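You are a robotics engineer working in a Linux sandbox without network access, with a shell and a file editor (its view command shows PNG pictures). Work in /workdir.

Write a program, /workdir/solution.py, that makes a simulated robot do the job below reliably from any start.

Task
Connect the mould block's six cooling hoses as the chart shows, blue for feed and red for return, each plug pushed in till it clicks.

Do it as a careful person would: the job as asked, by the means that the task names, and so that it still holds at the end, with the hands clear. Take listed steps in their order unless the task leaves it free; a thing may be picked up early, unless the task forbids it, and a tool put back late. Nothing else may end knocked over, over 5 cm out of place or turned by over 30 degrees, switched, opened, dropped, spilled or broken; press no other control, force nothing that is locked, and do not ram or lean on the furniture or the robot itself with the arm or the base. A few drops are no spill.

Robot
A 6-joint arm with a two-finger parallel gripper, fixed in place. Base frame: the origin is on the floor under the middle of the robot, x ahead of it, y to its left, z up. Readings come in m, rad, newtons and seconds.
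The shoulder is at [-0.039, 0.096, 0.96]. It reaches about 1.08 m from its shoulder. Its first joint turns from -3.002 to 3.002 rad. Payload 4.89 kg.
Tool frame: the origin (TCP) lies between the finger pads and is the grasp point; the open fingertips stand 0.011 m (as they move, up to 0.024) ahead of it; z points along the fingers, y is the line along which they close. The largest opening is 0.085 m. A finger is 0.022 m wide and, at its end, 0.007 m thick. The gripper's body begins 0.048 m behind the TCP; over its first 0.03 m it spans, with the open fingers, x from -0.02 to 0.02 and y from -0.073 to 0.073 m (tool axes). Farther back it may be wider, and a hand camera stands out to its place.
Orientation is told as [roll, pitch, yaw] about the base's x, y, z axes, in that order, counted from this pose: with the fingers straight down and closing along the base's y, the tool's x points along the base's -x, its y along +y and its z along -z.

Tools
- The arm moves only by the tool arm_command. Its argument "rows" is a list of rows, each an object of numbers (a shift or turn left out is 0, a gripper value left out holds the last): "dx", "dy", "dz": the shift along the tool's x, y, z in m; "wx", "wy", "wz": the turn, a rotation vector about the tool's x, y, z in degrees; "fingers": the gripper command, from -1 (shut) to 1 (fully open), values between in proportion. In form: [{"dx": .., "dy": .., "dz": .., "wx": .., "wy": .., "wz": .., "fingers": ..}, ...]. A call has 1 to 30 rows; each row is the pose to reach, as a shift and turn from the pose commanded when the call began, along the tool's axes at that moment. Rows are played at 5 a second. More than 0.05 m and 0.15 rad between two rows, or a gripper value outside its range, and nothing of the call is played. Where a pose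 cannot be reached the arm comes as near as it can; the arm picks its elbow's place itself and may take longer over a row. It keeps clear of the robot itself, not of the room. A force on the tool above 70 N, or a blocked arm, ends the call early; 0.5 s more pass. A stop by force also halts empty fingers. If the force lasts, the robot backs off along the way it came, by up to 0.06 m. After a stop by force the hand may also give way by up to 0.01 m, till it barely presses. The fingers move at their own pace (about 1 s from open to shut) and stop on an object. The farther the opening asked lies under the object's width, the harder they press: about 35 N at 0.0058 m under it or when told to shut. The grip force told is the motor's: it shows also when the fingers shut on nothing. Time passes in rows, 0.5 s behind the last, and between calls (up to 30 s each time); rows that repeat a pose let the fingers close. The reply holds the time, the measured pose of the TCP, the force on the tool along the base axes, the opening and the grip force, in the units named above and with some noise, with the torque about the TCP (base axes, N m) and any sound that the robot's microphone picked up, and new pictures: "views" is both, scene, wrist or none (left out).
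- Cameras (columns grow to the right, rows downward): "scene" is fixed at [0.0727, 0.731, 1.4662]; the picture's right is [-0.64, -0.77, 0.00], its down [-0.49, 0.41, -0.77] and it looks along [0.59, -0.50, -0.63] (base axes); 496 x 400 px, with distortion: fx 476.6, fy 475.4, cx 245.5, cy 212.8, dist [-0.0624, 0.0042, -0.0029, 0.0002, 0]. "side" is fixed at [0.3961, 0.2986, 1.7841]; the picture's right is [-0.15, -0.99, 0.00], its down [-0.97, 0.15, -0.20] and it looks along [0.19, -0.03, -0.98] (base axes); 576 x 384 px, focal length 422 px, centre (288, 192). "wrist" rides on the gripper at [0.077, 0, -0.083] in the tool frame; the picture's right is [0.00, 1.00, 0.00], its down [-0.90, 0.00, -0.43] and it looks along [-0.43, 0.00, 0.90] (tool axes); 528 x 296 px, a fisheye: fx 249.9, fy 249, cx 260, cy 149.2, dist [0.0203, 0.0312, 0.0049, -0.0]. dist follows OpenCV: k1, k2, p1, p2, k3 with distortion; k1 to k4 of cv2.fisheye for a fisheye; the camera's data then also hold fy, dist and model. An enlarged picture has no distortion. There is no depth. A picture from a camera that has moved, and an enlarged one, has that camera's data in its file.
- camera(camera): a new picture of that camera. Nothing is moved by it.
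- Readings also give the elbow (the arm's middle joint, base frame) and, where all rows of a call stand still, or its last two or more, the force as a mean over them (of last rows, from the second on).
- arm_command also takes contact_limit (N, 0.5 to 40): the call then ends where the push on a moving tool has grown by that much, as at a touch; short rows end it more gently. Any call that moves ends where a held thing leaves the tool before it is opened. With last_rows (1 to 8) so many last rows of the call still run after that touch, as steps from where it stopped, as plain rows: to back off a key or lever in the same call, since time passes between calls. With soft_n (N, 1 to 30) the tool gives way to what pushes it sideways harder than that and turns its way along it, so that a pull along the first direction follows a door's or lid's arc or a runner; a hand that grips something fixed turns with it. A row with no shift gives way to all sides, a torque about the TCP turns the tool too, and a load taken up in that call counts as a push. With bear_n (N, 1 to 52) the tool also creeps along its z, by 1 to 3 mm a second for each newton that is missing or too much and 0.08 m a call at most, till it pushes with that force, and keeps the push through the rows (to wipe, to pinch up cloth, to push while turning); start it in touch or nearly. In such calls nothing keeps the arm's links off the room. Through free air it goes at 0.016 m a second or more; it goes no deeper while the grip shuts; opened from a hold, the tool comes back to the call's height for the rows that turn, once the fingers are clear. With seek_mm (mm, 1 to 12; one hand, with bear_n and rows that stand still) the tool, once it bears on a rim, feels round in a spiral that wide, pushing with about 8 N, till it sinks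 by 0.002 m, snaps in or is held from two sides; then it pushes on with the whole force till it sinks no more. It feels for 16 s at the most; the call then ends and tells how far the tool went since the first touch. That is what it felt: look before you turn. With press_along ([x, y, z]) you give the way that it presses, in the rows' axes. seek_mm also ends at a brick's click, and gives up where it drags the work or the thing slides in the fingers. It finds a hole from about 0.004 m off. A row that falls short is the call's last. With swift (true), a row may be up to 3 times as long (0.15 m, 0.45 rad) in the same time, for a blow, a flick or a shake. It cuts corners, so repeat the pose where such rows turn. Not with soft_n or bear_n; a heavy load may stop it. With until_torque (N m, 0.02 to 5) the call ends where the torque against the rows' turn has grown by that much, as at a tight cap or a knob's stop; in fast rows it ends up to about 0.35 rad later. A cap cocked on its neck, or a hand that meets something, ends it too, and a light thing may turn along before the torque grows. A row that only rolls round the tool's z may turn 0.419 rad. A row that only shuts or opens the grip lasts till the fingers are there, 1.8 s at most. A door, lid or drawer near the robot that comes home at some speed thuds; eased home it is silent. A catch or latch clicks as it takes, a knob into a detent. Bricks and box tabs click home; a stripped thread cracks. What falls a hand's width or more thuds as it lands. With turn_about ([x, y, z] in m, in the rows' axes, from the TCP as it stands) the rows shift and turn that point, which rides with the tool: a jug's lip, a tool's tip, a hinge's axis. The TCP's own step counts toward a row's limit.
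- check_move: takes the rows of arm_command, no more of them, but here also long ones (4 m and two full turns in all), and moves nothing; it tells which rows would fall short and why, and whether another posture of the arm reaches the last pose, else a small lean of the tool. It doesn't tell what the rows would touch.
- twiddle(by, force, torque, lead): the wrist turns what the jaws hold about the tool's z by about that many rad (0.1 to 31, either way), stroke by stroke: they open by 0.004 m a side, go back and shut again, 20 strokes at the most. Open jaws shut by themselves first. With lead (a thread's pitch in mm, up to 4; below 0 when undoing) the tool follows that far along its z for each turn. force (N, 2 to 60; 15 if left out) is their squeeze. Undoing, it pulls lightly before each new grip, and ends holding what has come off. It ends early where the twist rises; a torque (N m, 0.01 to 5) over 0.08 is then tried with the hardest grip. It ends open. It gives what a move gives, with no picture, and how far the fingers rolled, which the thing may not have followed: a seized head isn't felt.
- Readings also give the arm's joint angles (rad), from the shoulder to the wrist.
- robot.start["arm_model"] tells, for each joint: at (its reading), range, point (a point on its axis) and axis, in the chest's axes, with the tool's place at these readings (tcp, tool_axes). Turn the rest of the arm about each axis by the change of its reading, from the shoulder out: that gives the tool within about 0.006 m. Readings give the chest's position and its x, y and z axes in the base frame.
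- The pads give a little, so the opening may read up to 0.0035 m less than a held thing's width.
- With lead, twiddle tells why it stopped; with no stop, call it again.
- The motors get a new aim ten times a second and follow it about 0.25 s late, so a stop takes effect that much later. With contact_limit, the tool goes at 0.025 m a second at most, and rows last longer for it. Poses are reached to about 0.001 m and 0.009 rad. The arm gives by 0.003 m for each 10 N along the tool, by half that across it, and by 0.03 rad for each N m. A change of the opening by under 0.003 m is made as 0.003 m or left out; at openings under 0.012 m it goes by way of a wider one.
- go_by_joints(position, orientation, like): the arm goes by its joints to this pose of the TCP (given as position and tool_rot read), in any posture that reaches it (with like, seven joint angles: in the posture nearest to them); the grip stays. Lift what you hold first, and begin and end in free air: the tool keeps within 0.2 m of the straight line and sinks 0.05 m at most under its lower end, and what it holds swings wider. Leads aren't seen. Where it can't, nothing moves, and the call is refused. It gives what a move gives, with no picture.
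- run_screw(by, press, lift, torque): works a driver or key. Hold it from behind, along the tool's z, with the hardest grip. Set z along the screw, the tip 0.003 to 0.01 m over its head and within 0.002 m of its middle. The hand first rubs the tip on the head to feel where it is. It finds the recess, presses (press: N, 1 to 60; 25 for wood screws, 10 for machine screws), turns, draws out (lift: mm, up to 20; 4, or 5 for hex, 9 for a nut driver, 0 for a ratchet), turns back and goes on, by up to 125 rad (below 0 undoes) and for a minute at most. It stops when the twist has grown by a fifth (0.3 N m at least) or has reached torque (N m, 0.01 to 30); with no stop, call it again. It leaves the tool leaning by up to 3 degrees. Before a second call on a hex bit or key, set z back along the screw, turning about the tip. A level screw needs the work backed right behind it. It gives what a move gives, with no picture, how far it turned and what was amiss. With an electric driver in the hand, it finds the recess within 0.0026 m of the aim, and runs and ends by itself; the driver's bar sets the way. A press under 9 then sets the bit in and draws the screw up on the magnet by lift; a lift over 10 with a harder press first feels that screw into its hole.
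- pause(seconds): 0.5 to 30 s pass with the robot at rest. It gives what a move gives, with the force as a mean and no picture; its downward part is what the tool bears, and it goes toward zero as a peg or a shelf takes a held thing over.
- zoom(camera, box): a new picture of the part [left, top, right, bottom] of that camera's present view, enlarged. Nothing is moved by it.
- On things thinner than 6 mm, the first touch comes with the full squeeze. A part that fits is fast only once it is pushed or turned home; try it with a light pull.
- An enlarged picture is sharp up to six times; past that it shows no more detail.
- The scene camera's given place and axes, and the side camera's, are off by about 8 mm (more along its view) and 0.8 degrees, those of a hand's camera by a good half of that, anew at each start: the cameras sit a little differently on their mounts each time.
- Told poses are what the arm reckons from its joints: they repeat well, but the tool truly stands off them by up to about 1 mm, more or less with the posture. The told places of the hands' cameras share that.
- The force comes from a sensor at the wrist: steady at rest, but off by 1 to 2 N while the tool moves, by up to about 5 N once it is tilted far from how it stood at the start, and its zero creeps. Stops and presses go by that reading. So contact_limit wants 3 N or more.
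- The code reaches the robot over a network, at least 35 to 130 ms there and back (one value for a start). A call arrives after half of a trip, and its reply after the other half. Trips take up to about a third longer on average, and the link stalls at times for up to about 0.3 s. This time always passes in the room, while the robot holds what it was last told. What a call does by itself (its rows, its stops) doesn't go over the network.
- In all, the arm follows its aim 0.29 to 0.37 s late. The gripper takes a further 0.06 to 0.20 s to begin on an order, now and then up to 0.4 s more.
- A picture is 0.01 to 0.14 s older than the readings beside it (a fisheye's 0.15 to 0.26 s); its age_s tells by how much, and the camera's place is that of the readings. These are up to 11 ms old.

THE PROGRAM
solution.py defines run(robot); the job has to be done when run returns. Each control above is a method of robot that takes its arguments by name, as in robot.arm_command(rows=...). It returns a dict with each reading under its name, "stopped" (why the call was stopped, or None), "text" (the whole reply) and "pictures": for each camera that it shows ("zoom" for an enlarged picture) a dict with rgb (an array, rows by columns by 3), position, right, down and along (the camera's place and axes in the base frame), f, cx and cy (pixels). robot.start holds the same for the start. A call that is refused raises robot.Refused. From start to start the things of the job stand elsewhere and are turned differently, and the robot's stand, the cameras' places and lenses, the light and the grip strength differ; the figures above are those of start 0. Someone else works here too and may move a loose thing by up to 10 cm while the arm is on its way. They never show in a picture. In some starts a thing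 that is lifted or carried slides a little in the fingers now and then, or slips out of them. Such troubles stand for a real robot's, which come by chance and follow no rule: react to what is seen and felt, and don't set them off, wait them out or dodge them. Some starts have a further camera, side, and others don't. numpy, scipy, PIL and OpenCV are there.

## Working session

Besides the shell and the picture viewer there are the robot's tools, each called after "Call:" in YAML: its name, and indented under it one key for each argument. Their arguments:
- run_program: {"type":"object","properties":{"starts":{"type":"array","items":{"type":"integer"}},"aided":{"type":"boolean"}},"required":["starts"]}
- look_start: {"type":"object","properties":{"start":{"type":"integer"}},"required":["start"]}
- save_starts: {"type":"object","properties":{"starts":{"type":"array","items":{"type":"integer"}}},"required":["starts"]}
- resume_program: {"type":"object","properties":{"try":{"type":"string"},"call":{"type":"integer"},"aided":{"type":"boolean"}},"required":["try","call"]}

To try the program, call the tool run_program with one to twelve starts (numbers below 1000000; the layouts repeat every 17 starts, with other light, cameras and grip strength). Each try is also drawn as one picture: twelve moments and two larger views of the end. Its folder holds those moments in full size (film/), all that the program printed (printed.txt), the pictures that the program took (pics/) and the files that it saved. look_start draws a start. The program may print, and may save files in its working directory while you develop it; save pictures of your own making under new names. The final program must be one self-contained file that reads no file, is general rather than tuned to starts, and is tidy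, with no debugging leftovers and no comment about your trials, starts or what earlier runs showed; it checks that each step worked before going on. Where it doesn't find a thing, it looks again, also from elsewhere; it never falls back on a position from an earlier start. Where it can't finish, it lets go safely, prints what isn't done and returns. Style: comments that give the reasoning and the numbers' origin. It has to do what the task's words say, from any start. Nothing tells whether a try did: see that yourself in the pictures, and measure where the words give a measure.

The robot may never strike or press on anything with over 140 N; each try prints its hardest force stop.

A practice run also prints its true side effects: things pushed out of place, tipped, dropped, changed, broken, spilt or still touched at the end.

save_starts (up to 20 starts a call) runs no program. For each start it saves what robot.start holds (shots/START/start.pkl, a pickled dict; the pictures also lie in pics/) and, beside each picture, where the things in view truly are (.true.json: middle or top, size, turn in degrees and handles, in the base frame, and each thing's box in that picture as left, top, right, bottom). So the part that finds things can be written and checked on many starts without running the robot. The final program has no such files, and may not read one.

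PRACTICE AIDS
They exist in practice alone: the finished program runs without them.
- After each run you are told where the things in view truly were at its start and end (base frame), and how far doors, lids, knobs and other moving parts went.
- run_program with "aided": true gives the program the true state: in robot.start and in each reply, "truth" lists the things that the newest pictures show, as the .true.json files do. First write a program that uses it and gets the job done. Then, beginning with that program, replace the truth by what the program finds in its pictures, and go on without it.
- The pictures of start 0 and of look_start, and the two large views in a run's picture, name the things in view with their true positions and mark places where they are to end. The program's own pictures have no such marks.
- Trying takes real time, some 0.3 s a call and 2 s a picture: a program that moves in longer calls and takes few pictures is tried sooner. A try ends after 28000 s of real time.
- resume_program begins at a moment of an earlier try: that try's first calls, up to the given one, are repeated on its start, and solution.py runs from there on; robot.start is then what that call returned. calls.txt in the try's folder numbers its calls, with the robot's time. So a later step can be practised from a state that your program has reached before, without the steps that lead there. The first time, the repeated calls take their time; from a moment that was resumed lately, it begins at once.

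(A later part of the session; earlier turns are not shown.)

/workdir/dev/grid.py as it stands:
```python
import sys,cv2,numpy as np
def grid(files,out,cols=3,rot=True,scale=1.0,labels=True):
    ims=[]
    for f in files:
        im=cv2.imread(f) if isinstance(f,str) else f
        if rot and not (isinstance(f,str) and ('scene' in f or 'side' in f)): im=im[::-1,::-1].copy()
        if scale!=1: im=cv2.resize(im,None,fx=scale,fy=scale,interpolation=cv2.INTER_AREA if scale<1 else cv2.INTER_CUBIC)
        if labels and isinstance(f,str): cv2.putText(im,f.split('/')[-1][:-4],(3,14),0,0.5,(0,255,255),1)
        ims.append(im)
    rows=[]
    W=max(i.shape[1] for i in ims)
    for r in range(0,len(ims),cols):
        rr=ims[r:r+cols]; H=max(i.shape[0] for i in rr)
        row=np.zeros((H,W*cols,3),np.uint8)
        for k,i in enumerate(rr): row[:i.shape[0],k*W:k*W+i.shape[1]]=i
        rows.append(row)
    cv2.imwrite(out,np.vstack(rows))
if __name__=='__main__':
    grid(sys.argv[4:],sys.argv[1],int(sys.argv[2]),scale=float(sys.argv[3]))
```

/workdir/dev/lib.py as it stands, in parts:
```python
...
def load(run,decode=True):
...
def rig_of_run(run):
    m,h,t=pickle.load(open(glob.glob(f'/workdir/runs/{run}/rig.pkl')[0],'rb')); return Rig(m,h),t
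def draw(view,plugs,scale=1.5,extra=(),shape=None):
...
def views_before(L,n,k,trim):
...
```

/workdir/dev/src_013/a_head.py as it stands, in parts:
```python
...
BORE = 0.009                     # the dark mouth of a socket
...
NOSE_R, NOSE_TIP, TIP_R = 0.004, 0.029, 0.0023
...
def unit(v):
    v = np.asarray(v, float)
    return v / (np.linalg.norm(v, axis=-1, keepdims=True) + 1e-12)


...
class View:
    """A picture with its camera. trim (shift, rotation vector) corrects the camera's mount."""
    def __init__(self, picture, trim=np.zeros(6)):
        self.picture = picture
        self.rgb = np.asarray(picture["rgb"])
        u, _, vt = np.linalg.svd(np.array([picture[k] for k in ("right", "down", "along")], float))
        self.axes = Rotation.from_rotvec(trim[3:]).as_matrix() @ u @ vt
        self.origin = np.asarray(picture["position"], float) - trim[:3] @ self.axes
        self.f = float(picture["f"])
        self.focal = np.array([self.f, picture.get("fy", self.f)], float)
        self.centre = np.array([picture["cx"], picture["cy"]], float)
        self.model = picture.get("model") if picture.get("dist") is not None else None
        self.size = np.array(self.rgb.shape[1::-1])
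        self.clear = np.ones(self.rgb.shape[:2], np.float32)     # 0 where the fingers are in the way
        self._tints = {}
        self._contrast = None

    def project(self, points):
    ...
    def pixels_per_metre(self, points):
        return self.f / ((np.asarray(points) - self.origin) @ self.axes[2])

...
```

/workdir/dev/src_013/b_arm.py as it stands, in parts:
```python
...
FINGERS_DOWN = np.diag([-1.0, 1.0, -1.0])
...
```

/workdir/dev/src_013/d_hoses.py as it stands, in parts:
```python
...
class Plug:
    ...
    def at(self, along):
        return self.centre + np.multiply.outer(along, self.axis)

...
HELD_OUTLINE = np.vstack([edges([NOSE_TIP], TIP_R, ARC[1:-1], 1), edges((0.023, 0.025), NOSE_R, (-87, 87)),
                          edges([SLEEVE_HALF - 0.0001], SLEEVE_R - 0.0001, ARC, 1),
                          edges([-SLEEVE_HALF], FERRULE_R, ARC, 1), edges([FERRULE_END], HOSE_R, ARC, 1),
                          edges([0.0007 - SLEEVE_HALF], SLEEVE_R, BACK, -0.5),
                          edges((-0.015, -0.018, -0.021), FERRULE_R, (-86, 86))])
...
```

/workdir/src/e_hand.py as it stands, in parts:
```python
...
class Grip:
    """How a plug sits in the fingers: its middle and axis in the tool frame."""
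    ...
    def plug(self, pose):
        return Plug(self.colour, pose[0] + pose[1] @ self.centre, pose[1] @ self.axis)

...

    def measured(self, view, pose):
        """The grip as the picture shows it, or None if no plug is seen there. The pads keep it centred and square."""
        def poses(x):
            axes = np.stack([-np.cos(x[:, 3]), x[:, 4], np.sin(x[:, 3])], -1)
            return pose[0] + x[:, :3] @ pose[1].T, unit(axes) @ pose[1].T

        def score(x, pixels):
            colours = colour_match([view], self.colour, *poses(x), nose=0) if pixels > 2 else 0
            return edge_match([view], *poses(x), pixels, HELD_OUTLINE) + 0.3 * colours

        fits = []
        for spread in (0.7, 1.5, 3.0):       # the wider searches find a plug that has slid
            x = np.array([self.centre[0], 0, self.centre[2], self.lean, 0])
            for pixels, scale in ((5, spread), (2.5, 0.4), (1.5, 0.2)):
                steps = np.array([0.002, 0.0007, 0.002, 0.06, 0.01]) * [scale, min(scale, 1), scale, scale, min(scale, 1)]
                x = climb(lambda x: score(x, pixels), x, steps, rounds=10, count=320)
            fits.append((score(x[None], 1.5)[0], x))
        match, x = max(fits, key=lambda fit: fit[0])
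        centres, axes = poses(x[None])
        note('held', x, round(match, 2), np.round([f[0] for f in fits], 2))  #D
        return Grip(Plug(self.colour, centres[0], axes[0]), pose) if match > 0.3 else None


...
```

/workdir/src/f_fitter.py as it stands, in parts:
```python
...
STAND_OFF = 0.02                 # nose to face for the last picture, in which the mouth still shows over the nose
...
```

View /workdir/runs/018_start0/film.png

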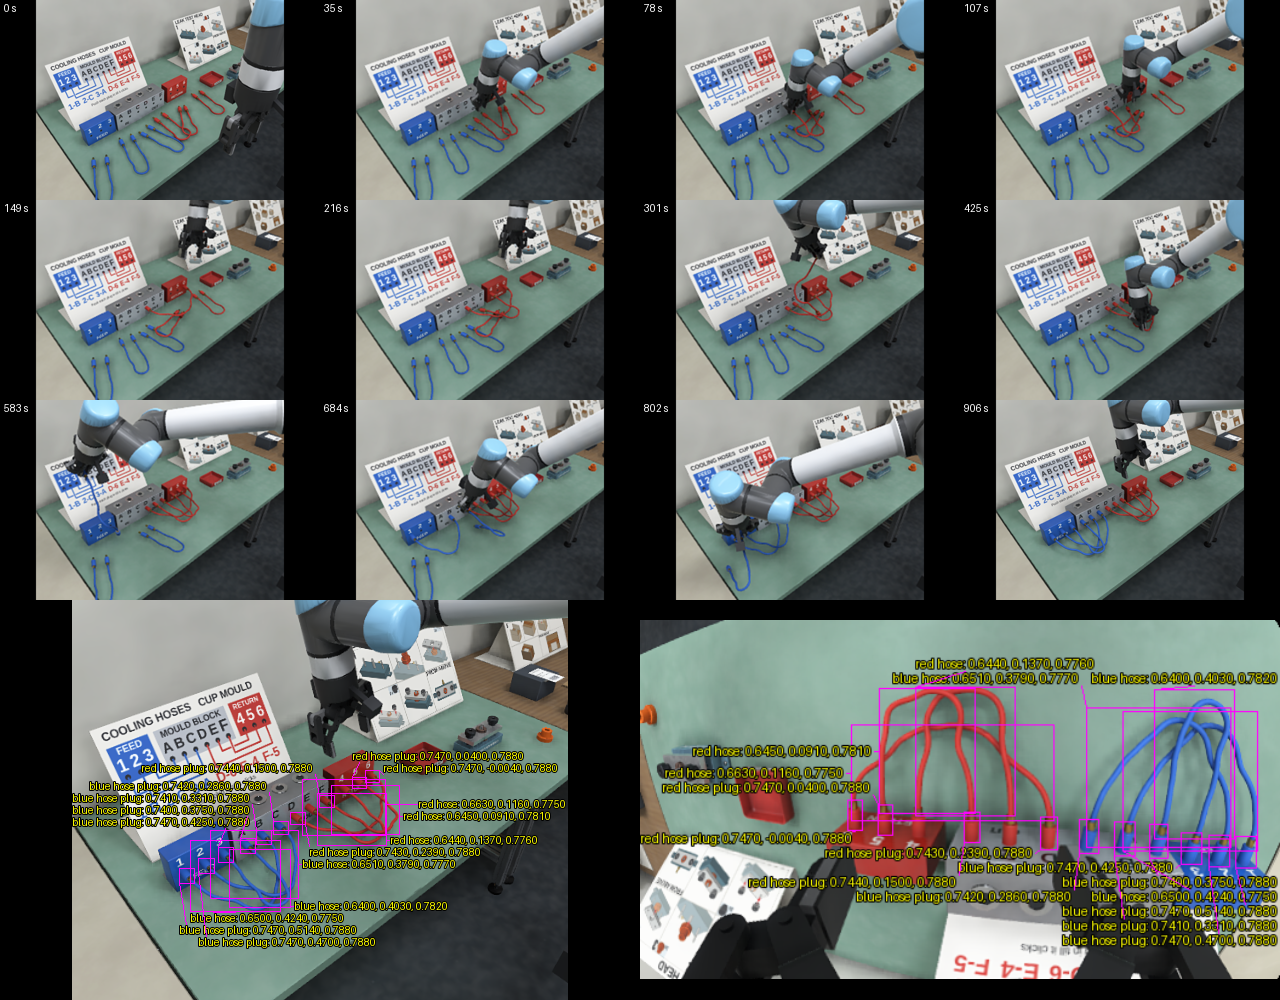

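```bash
cd /workdir && sed -n '/^\[12[0-9]\]/,/^\[22[0-9]\]/p' runs/018_start0/notes.txt | cut -c1-200 | head -90; python3 dev/plan.py 018_start0:132,158,175,193,210,211,212 c2 k0.8
```

```text
[120] push 0.019 [-13.46  -0.69   2.49] 13.9 
[121] push 0.0215 [-18.73  -0.81   3.23] 14.7 
[122]     t=255.8 F=[-12.6, -1.95, 0.49] w=0.0168  heard: snap
[122] push 0.024 [-12.69  -1.27   1.41] 18.7 heard: snap
[125] HOME E True
[131] LOOK boo bo? rD6 rE4 roo
[131]   option F [0.6666 0.1319 0.7487] cost 13.0 room 2.3 landing -0.105 -2.9 ridden 0 outlook 0.0
[131]   option 5 [0.6394 0.1251 0.7483] cost 22.7 room -8.7 landing 0.11 4.8 ridden 0 outlook 0.0
[131] FIRST F [0.6666 0.1319 0.7487] -0.105
[134] refit [ 0.8976 -0.5627  0.7782] -0.023 -0.01 1.0
[134] hold 3.1 2.8 0.0238 [-0.0115 -0.0003  0.0217] 0.26 roll -0.0
[136]     t=284.3 F=[1.4, -0.1, 0.4] w=0.0244 stopped in row 15: the force on the tool changed by as much as was asked; the commanded pose now lies on the row's line, as far along as the tool got
[136] descent True -2.1 [ 1.4 -0.1  0.4]
[145] held [-0.0122  0.0009  0.0202 -0.0487 -0.0092] 0.46 [0.33 0.46 0.46]
[145] mouth F [-0.018   0.8498  0.55  ] 0.66
[147] entry [-0.18  0.95  0.17]
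[148] push 0.019 [-16.11   0.97   4.09] 13.7 
[149]     t=324.8 F=[-16.43, -0.05, 2.26] w=0.0168  heard: snap
[149] push 0.0215 [-16.66   0.95   3.76] 18.1 heard: snap
[152] HOME F True
[158] LOOK boo bo? rD6 rE4 rFo
[158] SECOND 5 lies [-0.0798 -0.101  -0.0381] -0.67 0.13 0.9
[158] ASIDE None [0.6737 0.0499 0.7505]
[158] hose hold 7.8 0.154 [0.5583 0.1491 0.7725] 0.25
[162] descent False -1.6 [ 0.3 -0.1 -0.4]
[164] place (np.float64(2.8), array([  8.4144, -23.3551, -28.3429]), -0.68)
[167]     t=371.0 F=[0.2, 0.3, 1.1] w=0.006 stopped in row 23: the force on the tool changed by as much as was asked; the commanded pose now lies on the row's line, as far along as the tool got
[175] LOOK boo bo? rD6 rE4 rFo
[175] SECOND 5 lies [-0.0968 -0.0859 -0.038 ] -0.68 0.18 0.71
[175] ASIDE None [0.6567 0.065  0.7506]
[175] hose hold 10.4 0.145 [0.5507 0.1602 0.7776] -0.29
[179] descent False -1.1 [-0.2 -1.1 -0.7]
[181] place (np.float64(2.1), array([ 20.7405,  23.0115, -33.4659]), -1.22)
[185]     t=424.8 F=[-1.3, 1.0, 0.2] w=0.006 stopped in row 23: the force on the tool changed by as much as was asked; the commanded pose now lies on the row's line, as far along as the tool got
[193] LOOK boo bo? rD6 rE4 rFo
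[193] SECOND 5 lies [-0.129  -0.0705 -0.0385] -0.97 0.14 0.54
[193] ASIDE None [0.6245 0.0804 0.7501]
[193] hose hold 13.4 0.111 [0.5595 0.1683 0.7711] 0.3
[197] descent False -1.0 [ 0.2 -0.8  0.1]
[199] place (np.float64(1.5), array([  0.3135, -58.1113, -26.935 ]), -0.6)
[202]     t=470.2 F=[0.5, 0.1, 0.5] w=0.006 stopped in row 23: the force on the tool changed by as much as was asked; the commanded pose now lies on the row's line, as far along as the tool got
[210] LOOK boo bo? rD6 rE4 rFo
[210] SECOND 5 lies [-0.1394 -0.104  -0.0395] -0.82 0.08 0.97
[213] refit [0.2902 0.2763 1.4369] -0.002 0.06 1.0
[213] hold 0.0 4.4 0.0288 [-0.0039  0.0009  0.0192] 0.26 roll 0.0
[215] descent False -3.5 [ 0.2 -0.6 -0.4]
[221] held [-0.0055  0.0007  0.0182  0.2421 -0.0024] 0.41 [0.41 0.41 0.37]
```

```bash
cd /workdir && grep -n "" runs/018_start2/notes.txt | sed -n '1,135p' | cut -c1-190
```

```text
1:[17] chart 0.96186275366678
2:[23] LOOK boo bo? roo roo roo
3:[23]   option D [0.8188 0.0725 0.7485] cost 5.5 room 16.9 landing -0.11 15.0 ridden 0 outlook 7.8
4:[23]   option 6 [0.8032 0.0249 0.7488] cost 5.5 room 17.0 landing 0.08 14.6 ridden 0 outlook 7.8
5:[23]   option D [0.8733 0.1732 0.7492] cost 12.6 room 8.1 landing -0.075 12.5 ridden 11.9 outlook 0.0
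6:[23]   option 6 [0.8512 0.1288 0.7483] cost 12.8 room 16.1 landing 0.075 14.3 ridden 12.8 outlook 0.0
7:[23]   option 6 [ 0.7479 -0.0779  0.7487] cost 8.4 room 16.9 landing 0.075 14.3 ridden 0 outlook 12.0
8:[23]   option D [ 0.7312 -0.0305  0.7489] cost 13.2 room 17.0 landing -0.085 1.2 ridden 0 outlook 12.0
9:[23] FIRST D [0.8188 0.0725 0.7485] -0.11
10:[26] refit [0.0546 0.2296 1.1763] 0.003 -0.01 0.99
11:[26] hold 0.0 17.1 0.0288 [-0.0038  0.      0.0192] 0.26 roll 0.0
12:[28]     t=42.5 F=[1.1, 0.1, 0.8] w=0.0284 stopped in row 15: the force on the tool changed by as much as was asked; the commanded pose now lies on the row's line, as far along as the too
13:[28] descent True -2.1 [1.1 0.1 0.8]
14:[37] held [-0.0046  0.0003  0.0207  0.235  -0.0017] 0.48 [0.48 0.48 0.48]
15:[37] mouth D [-0.0051  0.4     0.1   ] 0.99
16:[39] entry [ 0.15 -0.03  0.45]
17:[40] push 0.019 [-17.33  -1.4    3.01] 14.1 
18:[41] push 0.0215 [-21.47  -1.48   3.21] 15.3 
19:[42]     t=80.6 F=[-15.67, -1.39, 1.24] w=0.0168  heard: snap
20:[42] push 0.024 [-16.12  -1.55   1.76] 19.0 heard: snap
21:[45] HOME D True
22:[51] LOOK boo bo? rDo roo roo
23:[51] SECOND 6 lies [-0.0435 -0.0996 -0.0397] -0.49 -0.0 0.97
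24:[54] refit [0.184  0.0491 0.5877] 0.0 -0.02 1.0
25:[54] hold 0.0 13.2 0.0288 [-0.0037  0.0003  0.0197] 0.26 roll 0.0
26:[56] descent False -1.9 [0.3 0.4 2.8]
27:[62] held [-0.0038  0.      0.0196  0.1548  0.0039] 0.36 [0.36 0.36 0.36]
28:[62] mouth 6 [-0.0002  0.25    0.4   ] 0.96
29:[64] entry [-6.33 -0.37  0.54]
30:[65] push 0.019 [-27.81   1.12   5.21] 9.5 
31:[66] push 0.0215 [-31.52   1.3    4.43] 11.1 
32:[68] held [ 0.0062 -0.      0.0204  0.1538 -0.0032] 0.51 [0.51 0.51 0.51]
33:[70] HOME 6 False
34:[76] LOOK boo bo? rDo roo roo
35:[76] SECOND 6 lies [-0.0283 -0.0939 -0.0397] -0.33 0.01 0.96
36:[79] refit [ 0.0091 -0.0155  1.1492] 0.009 -0.01 1.0
37:[79] hold 0.0 7.2 0.0288 [-0.0039 -0.      0.0192] 0.26 roll -0.0
38:[81] descent False -2.4 [0.5 0.1 2.4]
39:[87] held [-0.0044  0.0001  0.0183  0.2069  0.0058] 0.36 [0.36 0.36 0.36]
40:[87] mouth 6 [-0.0004  0.4     0.25  ] 0.96
41:[89] entry [-0.9  -0.26  0.4 ]
42:[90] push 0.019 [-25.    -0.61   6.36] 11.4 
43:[91] push 0.0215 [-26.52  -0.44   6.97] 13.6 
44:[92]     t=183.7 F=[-19.06, 0.66, 3.85] w=0.0168  heard: snap
45:[92] push 0.024 [-19.46  -0.41   4.04] 18.2 heard: snap
46:[95] HOME 6 True
47:[101] LOOK boo bo? rD6 roo roo ro?
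48:[101]   option E [0.8742 0.1733 0.7485] cost 39.2 room -16.6 landing -0.08 14.7 ridden 11.4 outlook 0.0
49:[101]   option 4 [ 0.7481 -0.0778  0.7484] cost 10.0 room 17.1 landing 0.05 1.3 ridden 0 outlook 7.5
50:[101]   option 4 [0.8512 0.1287 0.7491] cost 25.5 room 1.4 landing 0.055 1.3 ridden 13.1 outlook 0.0
51:[101]   option E [ 0.7314 -0.0305  0.7489] cost 5.3 room 16.9 landing -0.08 14.7 ridden 0 outlook 7.5
52:[101] FIRST E [ 0.7314 -0.0305  0.7489] -0.08
53:[104] refit [-0.2173  0.4671  1.0372] 0.004 -0.0 1.0
54:[104] hold 0.0 17.4 0.0288 [-0.0039  0.0001  0.0192] 0.26 roll -0.0
55:[106] descent False -2.0 [-1.2  0.6  3.4]
56:[115] held [-0.0054  0.      0.0192  0.1478  0.0005] 0.52 [0.52 0.52 0.52]
57:[115] mouth E [-0.0032  0.25    0.25  ] 0.88
58:[117] entry [-0.11 -0.22  0.05]
59:[118] push 0.019 [-16.93  -0.62   1.24] 13.7 
60:[119]     t=248.6 F=[-14.34, -0.83, -0.03] w=0.0168  heard: snap
61:[119] push 0.0215 [-14.64  -1.02   0.2 ] 18.5 heard: snap
62:[122] HOME E True
63:[128] LOOK boo bo? rD6 rEo roo ro? ro?
64:[128] SECOND 4 lies [-0.0334 -0.0797 -0.0372] -0.28 0.17 0.91
65:[128] ASIDE None [0.8722 0.0489 0.7513]
66:[128] hose hold 8.4 0.053 [0.8218 0.0626 0.757 ] 0.17
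67:[132] descent False -0.6 [ 0.2 -0.1  0.3]
68:[134] place (np.float64(3.0), array([-135.044 ,   15.6234,  -12.9628]), -1.62)
69:[146] LOOK boo bo? rD6 rEo roo ro?
70:[146] SECOND 4 lies [-0.0323 -0.0917 -0.0397] -0.41 -0.01 0.97
71:[149] refit [-0.0006  0.0011  0.6832] 0.002 -0.01 1.0
72:[149] hold 0.0 7.5 0.0288 [-0.0038  0.      0.0195] 0.26 roll 0.0
73:[151] descent False -2.1 [0.6 0.5 2.4]
74:[157] held [-0.0044  0.0005  0.0175  0.1994  0.0145] 0.35 [0.35 0.35 0.35]
75:[157] mouth 4 [-0.0004  0.4     0.4   ] 0.99
76:[159] entry [-8.71  0.53  1.39]
77:[161] held [-0.0052 -0.0001  0.0198  0.2577  0.0059] 0.37 [0.37 0.37 0.37]
78:[161] mouth 4 [-0.0001  0.1     0.25  ] 0.95
79:[163] entry [ 0.16 -0.19 -0.23]
80:[164] push 0.019 [-16.27  -0.12   2.98] 13.7 
81:[165] push 0.0215 [-21.42  -0.27   3.48] 14.2 
82:[166]     t=360.7 F=[-16.12, -0.13, 2.15] w=0.0168  heard: snap
83:[166] push 0.024 [-16.52  -0.58   2.17] 18.1 heard: snap
84:[169] HOME 4 True
85:[175] LOOK boo bo? rD6 rE4 roo
86:[175]   option F [0.8741 0.1733 0.7486] cost 29.8 room -1.5 landing -0.1 -3.3 ridden 11.6 outlook 0.0
87:[175]   option 5 [0.8505 0.1284 0.7504] cost 37.1 room -7.3 landing 0.105 0.0 ridden 13.1 outlook 0.0
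88:[175] FIRST F [0.8741 0.1733 0.7486] -0.1
89:[178] refit [ 0.2094 -0.3157  0.9954] -0.007 0.04 0.96
90:[178] hold 8.7 -1.5 0.0238 [-0.0102 -0.0014  0.0249] 0.4 roll -0.09
91:[180]     t=385.6 F=[-1.4, 1.5, 2.2] w=0.0244 stopped in row 7: the force on the tool changed by as much as was asked; the commanded pose now lies on the row's line, as far along as the t
92:[180] descent True 37.6 [-1.4  1.5  2.2]
93:[181]     t=386.9 F=[-2.7, 1.8, 3.7] w=0.0244 stopped in row 4: the force on the tool changed by as much as was asked; the commanded pose now lies on the row's line, as far along as the t
94:[181] descent True 36.3 [-2.7  1.8  3.7]
95:[181] MISHAP something is in the fingers' way
96:[188] LOOK boo bo? rD6 rE4 roo
97:[188]   option F [0.874  0.1732 0.7487] cost 46.4 room -2.1 landing -0.1 -3.3 ridden 11.6 outlook 0.0
98:[188]   option 5 [0.851  0.1288 0.7494] cost 36.9 room -7.7 landing 0.105 -0.0 ridden 13.1 outlook 0.0
99:[188] FIRST 5 [0.851  0.1288 0.7494] 0.105
100:[188] ASIDE None [0.851  0.1288 0.7494]
101:[188] hose hold 14.4 0.112 [0.749  0.174  0.7441] -0.02
102:[192] descent False -1.8 [0.9 0.  2.6]
103:[194] place (np.float64(3.2), array([ -80.786 , -248.6343,    0.    ]), 0.42)
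104:[209] LOOK boo bo? rD6 rE4 roo
105:[209]   option F [ 0.7868 -0.0325  0.7493] cost 9.2 room 6.4 landing -0.1 -3.2 ridden 0 outlook 0.0
106:[209]   option 5 [ 0.7812 -0.0784  0.7492] cost 5.9 room 13.2 landing 0.105 0.1 ridden 0 outlook 0.0
107:[209] FIRST 5 [ 0.7812 -0.0784  0.7492] 0.105
108:[212] refit [-0.3358  0.7338  1.0811] 0.001 0.0 0.99
109:[212] hold 0.0 12.7 0.0288 [-0.0039 -0.0001  0.0192] 0.26 roll 0.0
110:[214]     t=477.0 F=[0.8, -0.6, 1.2] w=0.029 stopped in row 15: the force on the tool changed by as much as was asked; the commanded pose now lies on the row's line, as far along as the 
111:[214] descent True -3.0 [ 0.8 -0.6  1.2]
112:[223] held [-0.0046 -0.0004  0.0185  0.1767 -0.0194] 0.39 [0.39 0.38 0.39]
113:[223] mouth 5 [-0.0004  0.4     0.4   ] 0.94
114:[225] entry [-1.79  0.36  1.27]
115:[226] push 0.019 [-24.67  -0.29   4.91] 11.9 
116:[227] push 0.0215 [-24.64   0.34   5.05] 14.0 
117:[228]     t=515.8 F=[-19.11, -0.44, 2.26] w=0.0168  heard: snap
118:[228] push 0.024 [-19.67  -0.14   2.37] 18.6 heard: snap
119:[231] HOME 5 True
120:[237] LOOK boo bo? rD6 rE4 r5o
121:[237] SECOND F lies [-0.0475  0.0998 -0.0365] 0.46 0.27 0.92
122:[240] refit [0.6202 0.248  0.4887] -0.006 0.27 1.0
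123:[240] hold 1.0 4.5 0.0238 [-0.0037 -0.0004  0.0197] 0.4 roll 0.0
124:[242] descent False -2.8 [ 0.1 -0.1  0.3]
125:[248] held [-0.0056 -0.0001  0.0192  0.3978 -0.0058] 0.46 [0.46 0.46 0.46]
126:[248] mouth F [-0.0013  0.1     0.55  ] 0.86
127:[250] entry [-0.5   0.28 -0.4 ]
128:[251] push 0.019 [-16.58   0.76  -0.54] 14.1 
129:[252]     t=563.3 F=[-10.15, -0.06, -1.03] w=0.0168  heard: snap
130:[252] push 0.0215 [-11.25   0.28  -1.19] 18.3 heard: snap
131:[255] HOME F True
132:[261] LOOK boo bo? rD6 rE4 rF5
133:[267] LOOK boo boo boo rD? rEF
134:[267]   option B [0.7617 0.1637 0.749 ] cost 12.2 room 3.1 landing 0.08 14.6 ridden 0 outlook 12.0
135:[267]   option B [0.746  0.4318 0.7488] cost 8.4 room 16.6 landing 0.08 14.6 ridden 0 outlook 12.0
```

```bash
cd /workdir && cat dev/lib.py; cat dev/t_held0.py | head -60
```

```text
import glob,pickle,sys,time
sys.path.insert(0,'/workdir/dev')
from grid import grid
for _p in sorted(glob.glob('/workdir/src/*.py')): exec(compile(open(_p).read(),_p,'exec'))
np.set_printoptions(precision=4,suppress=True,linewidth=220)
def load(run,decode=True):
    out=[]
    f=open(glob.glob(f'/workdir/runs/{run}/log.pkl')[0],'rb')
    while True:
        try: n,name,args,o=pickle.load(f)
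        except (EOFError,pickle.UnpicklingError): break
        if decode:
            for P in o.get('pictures',{}).values(): P['rgb']=cv2.imdecode(P['rgb'],1)
        out.append((n,name,args,o))
    return out
def zooms(L): return [(n,o['pictures']['zoom']) for n,name,a,o in L if name=='zoom']
def bgr(v): return np.ascontiguousarray(v.rgb[:,:,::-1])
def rig_of_run(run):
    m,h,t=pickle.load(open(glob.glob(f'/workdir/runs/{run}/rig.pkl')[0],'rb')); return Rig(m,h),t
def draw(view,plugs,scale=1.5,extra=(),shape=None):
    im=cv2.resize(bgr(view),None,fx=scale,fy=scale,interpolation=cv2.INTER_CUBIC)
    P=lambda X:np.int32(((view.project(X)+0.5)*scale-0.5)*16)
    cols=[(0,255,255),(255,255,0),(255,0,255),(255,255,255),(0,160,255),(0,255,0)]*3; k=0; done=set()
    for p in plugs:
        if id(p) not in done:
            cv2.polylines(im,[P(p.hose)],False,cols[k] if p.mate else (0,0,0),1,cv2.LINE_AA,4); k+=1; done.add(id(p.mate))
        for uv in on_plug(view,p.centre[None],p.axis[None],(OUTLINES[1] if shape is None else shape)[:,0])[0]:
            cv2.circle(im,tuple(np.int32(((uv+0.5)*scale-0.5)*16)),8,(0,255,255) if p.socket is None else (0,255,0),-1,cv2.LINE_AA,4)
    for X in extra: cv2.circle(im,tuple(P(X)),40,(255,255,255),1,cv2.LINE_AA,4)
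    return im

def note(*a): print(*a) if VERBOSE else 0
def keep(*a): pass
def looks(run):
    out=[]; f=open(glob.glob(f'/workdir/runs/{run}/looks.pkl')[0],'rb')
    while True:
        try: n,k,D=pickle.load(f)
        except EOFError: return out
        ps=[Plug(d['colour'],d['centre'],d['axis'],d['score']) for d in D]
        for p,d in zip(ps,D): p.socket,p.hose,p.mate=d['socket'],d['hose'],None if d['mate'] is None else ps[d['mate']]
        out.append((n,k,ps))

def views_before(L,n,k,trim):
    out=[]; last=None
    for m,name,a,o in L:
        if m>=n: break
        if name=='zoom':
            pose=(np.array(last['position']),Rotation.from_euler('xyz',last['tool_rot']).as_matrix()@FINGERS_DOWN)
            out.append((o['pictures']['zoom'],pose,last['width']))
        elif 'position' in o: last=o
    return [mask_fingers(View(P,trim),pose,w) for P,pose,w in out[-k:]]
def summary(plugs):
    nm=lambda p:'?' if p is None else (p.socket or 'o')
    return ' '.join(p.colour[0]+nm(p)+nm(p.mate) for p in plugs if p.mate not in plugs or plugs.index(p)<plugs.index(p.mate))
exec(open('/workdir/dev/lib.py').read())
trim=np.array([-0.0003,-0.003,0.0038,0.0004,-0.0034,-0.0031])
ims=[]
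for n in 'grip lift near in3 in8 in'.split():
    d=pickle.load(open(f'runs/004_start0/{n}.pkl','rb')); v=View(d['P'],trim)
    p=np.array(d['last']['position']); R=Rotation.from_euler('xyz',d['last']['tool_rot']).as_matrix()@FINGERS_DOWN
    def poses(x):
        a=np.stack([-np.cos(x[:,3]),x[:,4],np.sin(x[:,3])],-1)
        return p+x[:,:3]@R.T, unit(a)@R.T
    x=np.array([0,0,0.018,0.26,0]); t0=time.time()
    for pix,sp in ((4,1),(1.5,0.25)):
        x=climb(lambda x:edge_match([v],*poses(x),pix,HELD_OUTLINE)+(0.3 if pix>2 else 0)*colour_match([v],'blue',*poses(x),nose=0),x,sp*np.array([0.002,0.0007,0.002,0.06,0.01]),rounds=12,count=300)
    c,a=poses(x[None]); pl=Plug('blue',c[0],a[0])
    print(n,x,'tip',pl.at(NOSE_TIP),'c',pl.centre,round(pl.dip,3),edge_match([v],c,a,1.5,HELD_OUTLINE),round(time.time()-t0,2))
    ims.append(draw(v,[pl],1.2,shape=HELD_OUTLINE)[150:,160:470])
grid(ims,'view/g.png',6)
```

View /workdir/view/g.png

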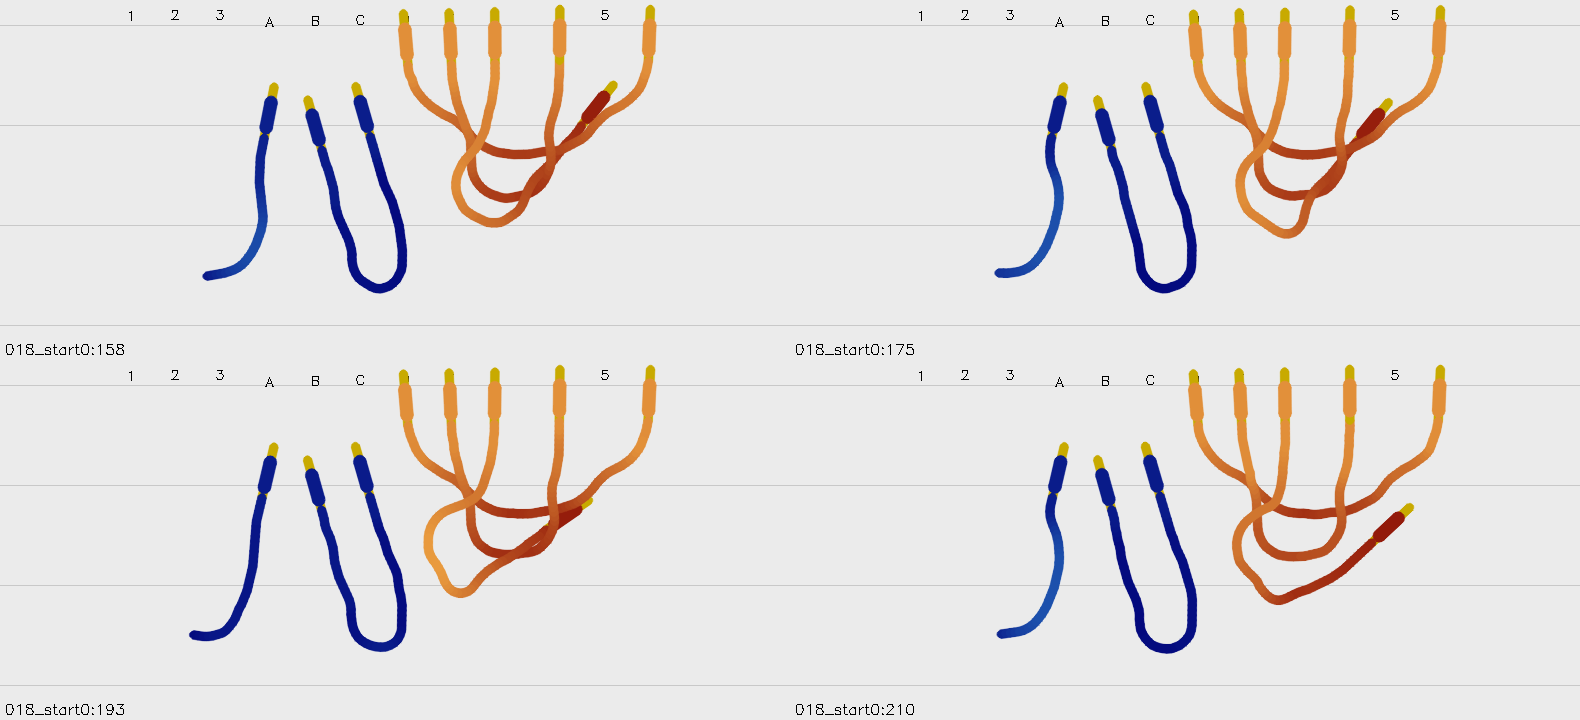

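```bash
cd /workdir && cat > dev/t_held.py <<'EOF'
"""t_held.py run:call,... : redo the held-plug fit on the picture before that call"""
exec(open('/workdir/dev/lib.py').read())
import re
ims=[]
for a in sys.argv[1:]:
    run,ns=a.split(':'); L=load(run); rig,trim=rig_of_run(run)
    notes=open(f'runs/{run}/notes.txt').read()
    for n in map(int,ns.split(',')):
        v=views_before(L,n,1,trim)[0]
        o=[o for m,name,_,o in L if m<n and 'position' in o][-1]
        pose=(np.array(o['position']),Rotation.from_euler('xyz',o['tool_rot']).as_matrix()@FINGERS_DOWN)
        x=[float(t) for t in re.search(rf'\[{n}\] held \[(.*?)\]',notes).group(1).split()]
        pl=Plug('red',pose[0]+pose[1]@x[:3],pose[1]@unit([-math.cos(x[3]),x[4],math.sin(x[3])]))
        ims.append(draw(v,[pl],1.0,shape=HELD_OUTLINE)); print(n,x,v.rgb.shape)
grid(ims,'view/g.png',3)
EOF
python3 dev/t_held.py 018_start2:62,87,157,161,223,37
```

```text
62 [-0.0038, 0.0, 0.0196, 0.1548, 0.0039] (528, 528, 3)
87 [-0.0044, 0.0001, 0.0183, 0.2069, 0.0058] (528, 528, 3)
157 [-0.0044, 0.0005, 0.0175, 0.1994, 0.0145] (528, 528, 3)
161 [-0.0052, -0.0001, 0.0198, 0.2577, 0.0059] (528, 528, 3)
223 [-0.0046, -0.0004, 0.0185, 0.1767, -0.0194] (528, 528, 3)
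37 [-0.0046, 0.0003, 0.0207, 0.235, -0.0017] (528, 528, 3)
```

View /workdir/view/g.png

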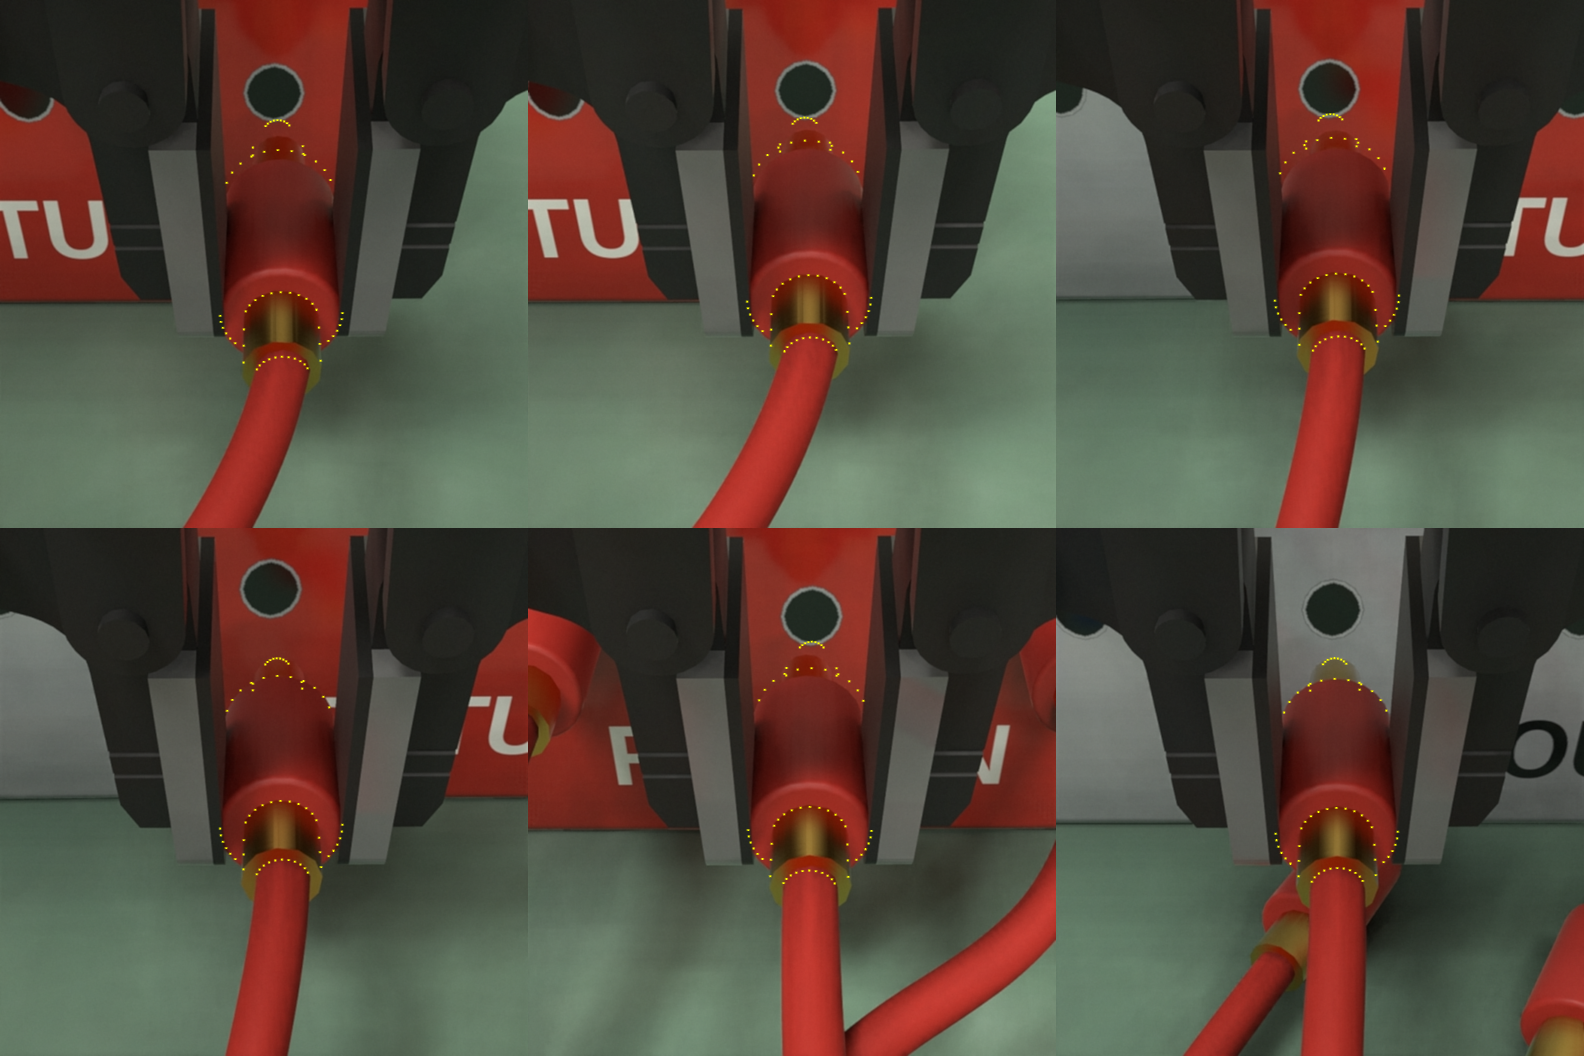

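```bash
cd /workdir && cat > dev/t_held.py <<'EOF'
"""t_held.py run[:call,...] : redo the held-plug fit on the picture before that call"""
exec(open('/workdir/dev/lib.py').read())
import re
ims=[]; only=[a[1:] for a in sys.argv[1:] if a[0]=='=']
for a in sys.argv[1:]:
    if a[0]=='=': continue
    run,*ns=a.split(':'); L=load(run); rig,trim=rig_of_run(run)
    notes=open(f'runs/{run}/notes.txt').read()
    ns=list(map(int,ns[0].split(','))) if ns else [int(n) for n in re.findall(r'\[(\d+)\] mouth',notes)]
    for n in ns:
        name=re.search(rf'\[{n}\] mouth (\w)',notes).group(1)
        if only and name not in only[0]: continue
        v=views_before(L,n,1,trim)[0]
        o=[o for m,nm,_,o in L if m<n and 'position' in o][-1]
        pose=(np.array(o['position']),Rotation.from_euler('xyz',o['tool_rot']).as_matrix()@FINGERS_DOWN)
        x=np.array([float(t) for t in re.search(rf'\[{n}\] held \[(.*?)\]',notes).group(1).split()])
        col='blue' if name in '123ABC' else 'red'
        old=Plug(col,pose[0]+pose[1]@x[:3],pose[1]@unit([-math.cos(x[3]),x[4],math.sin(x[3])]))
        g0=Grip(Plug(col,rig.sockets[name]-(STAND_OFF+NOSE_TIP)*rig.inward[name],rig.inward[name]),pose)
        got=[]; note=lambda *a: got.append(a)
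        g=g0.measured(v,pose,rig.sockets[name]); 
        if g is None: print(run,n,name,'NONE',got); continue
        pl=g.plug(pose)
        ent=re.search(rf'\[{n+2}\] entry \[(.*?)\]',notes)
        print(run,n,name,'prior',g0.centre,round(g0.lean,2),'new',g.centre,round(g.lean,3),'old',round(x[3],3),'tip diff',np.round((pl.at(NOSE_TIP)-old.at(NOSE_TIP))*1000,1),got[-1][2],'entry',ent and ent.group(1))
        ims.append(draw(v,[pl],1.0,shape=HELD_OUTLINE)[30:420,150:410])
grid(ims[:24],'view/g.png',6)
EOF
python3 - <<'EOF'
import re
p='/workdir/src/e_hand.py'; s=open(p).read()
s=s.replace('''    def measured(self, view, pose):
        """The grip as the picture shows it, or None if no plug is seen there. The pads keep it centred and square."""
''','''    def measured(self, view, pose, mouth):
        """The grip as the picture shows it, or None if no plug is seen there. The pads keep it centred and square."""
        # Before a face of its own colour, which the brass mirrors, a plug's front is faint: so compare
        # ratios, and paint out the socket's mouth, whose rim would pass for the nose.
        view = View(view.picture, view.trim)
        hole = cv2.circle(np.zeros(view.rgb.shape[:2], np.uint8), np.int32(view.project(mouth)),
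                          round((BORE / 2 + 0.002) * view.pixels_per_metre(mouth)), 1, -1)
        view._contrast = 0.6 * np.log(cv2.GaussianBlur(cv2.inpaint(view.rgb, hole, 3, cv2.INPAINT_TELEA).astype(np.float32), (0, 0), 1.0) + 12)

''')
open(p,'w').write(s)
p='/workdir/src/a_head.py'; s=open(p).read()
s=s.replace("        self.picture = picture\n","        self.picture, self.trim = picture, trim\n")
open(p,'w').write(s)
EOF
python3 dev/t_held.py 018_start2 018_start0 =123456
```

```text
018_start2 62 6 prior [-0.0034  0.0002  0.02  ] 0.26 new [-0.0045 -0.0001  0.0215] 0.217 old 0.155 tip diff [ 1.3 -0.3 -3.5] 0.48 entry -6.33 -0.37  0.54
018_start2 87 6 prior [-0.0031 -0.0005  0.019 ] 0.27 new [-0.0052 -0.0002  0.0202] 0.251 old 0.207 tip diff [ 1.4 -0.8 -2.9] 0.46 entry -0.9  -0.26  0.4 
018_start2 157 4 prior [-0.0033  0.0007  0.0186] 0.27 new [-0.0052  0.0003  0.0196] 0.259 old 0.199 tip diff [ 1.4 -0.6 -3.5] 0.47 entry -8.71  0.53  1.39
018_start2 161 4 prior [-0.0048  0.0008  0.018 ] 0.2 new [-0.0049 -0.0001  0.0195] 0.261 old 0.258 tip diff [-0.3  0.1  0.1] 0.44 entry  0.16 -0.19 -0.23
018_start2 223 5 prior [-0.0025 -0.0015  0.0178] 0.27 new [-0.0047 -0.      0.0195] 0.231 old 0.177 tip diff [ 0.5  1.1 -2.6] 0.47 entry -1.79  0.36  1.27
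018_start2 281 1 prior [-0.0037  0.      0.0182] 0.27 new [-0.0057 -0.0001  0.0202] 0.243 old 0.242 tip diff [0.  0.1 0. ] 0.49 entry -0.17 -0.08 -0.03
018_start2 359 2 prior [-0.0054  0.0012  0.0194] 0.4 new [-0.0034 -0.0002  0.028 ] 0.746 old 0.408 tip diff [ -2.9  -0.8 -17.4] 0.39 entry -0.27  0.34  0.04
018_start2 387 3 prior [-0.0055 -0.0002  0.0184] 0.26 new [-0.0064 -0.0001  0.0202] 0.235 old 0.234 tip diff [-0.  -0.1  0. ] 0.47 entry  0.3  -0.08  0.08
018_start0 64 6 prior [-0.0064  0.0005  0.0154] 0.26 new [-0.0064  0.0011  0.0165] 0.257 old 0.253 tip diff [-0.5  0.4  0.2] 0.45 entry -0.54 -0.2   0.05
018_start0 92 4 prior [-0.0065  0.0011  0.0164] 0.26 new [-0.0073  0.0006  0.0184] 0.241 old 0.236 tip diff [-0.7 -0.1  0.4] 0.48 entry -0.68  0.03 -0.1 
018_start0 221 5 prior [-0.0035  0.0007  0.0161] 0.26 new [-0.0055  0.0007  0.0181] 0.244 old 0.242 tip diff [-0.1  0.1  0. ] 0.47 entry  0.02  0.33 -0.73
018_start0 255 1 prior [ 0.0009 -0.0001  0.0161] 0.27 new [-0.0005  0.0008  0.0164] 0.262 old 0.256 tip diff [-0.4  0.2  0.2] 0.51 entry -3.75 -0.02  2.28
018_start0 304 2 prior [-0.0025  0.0013  0.017 ] 0.26 new [-0.0039  0.001   0.0194] 0.244 old 0.242 tip diff [-0.2 -0.   0.1] 0.49 entry  0.14 -0.13 -0.13
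018_start0 382 3 prior [-0.0117 -0.0004  0.0192] 0.4 new [-0.0119  0.0009  0.0205] 0.414 old 0.372 tip diff [-4.9 -0.   1. ] 0.43 entry  0.34  0.8  -0.67
```

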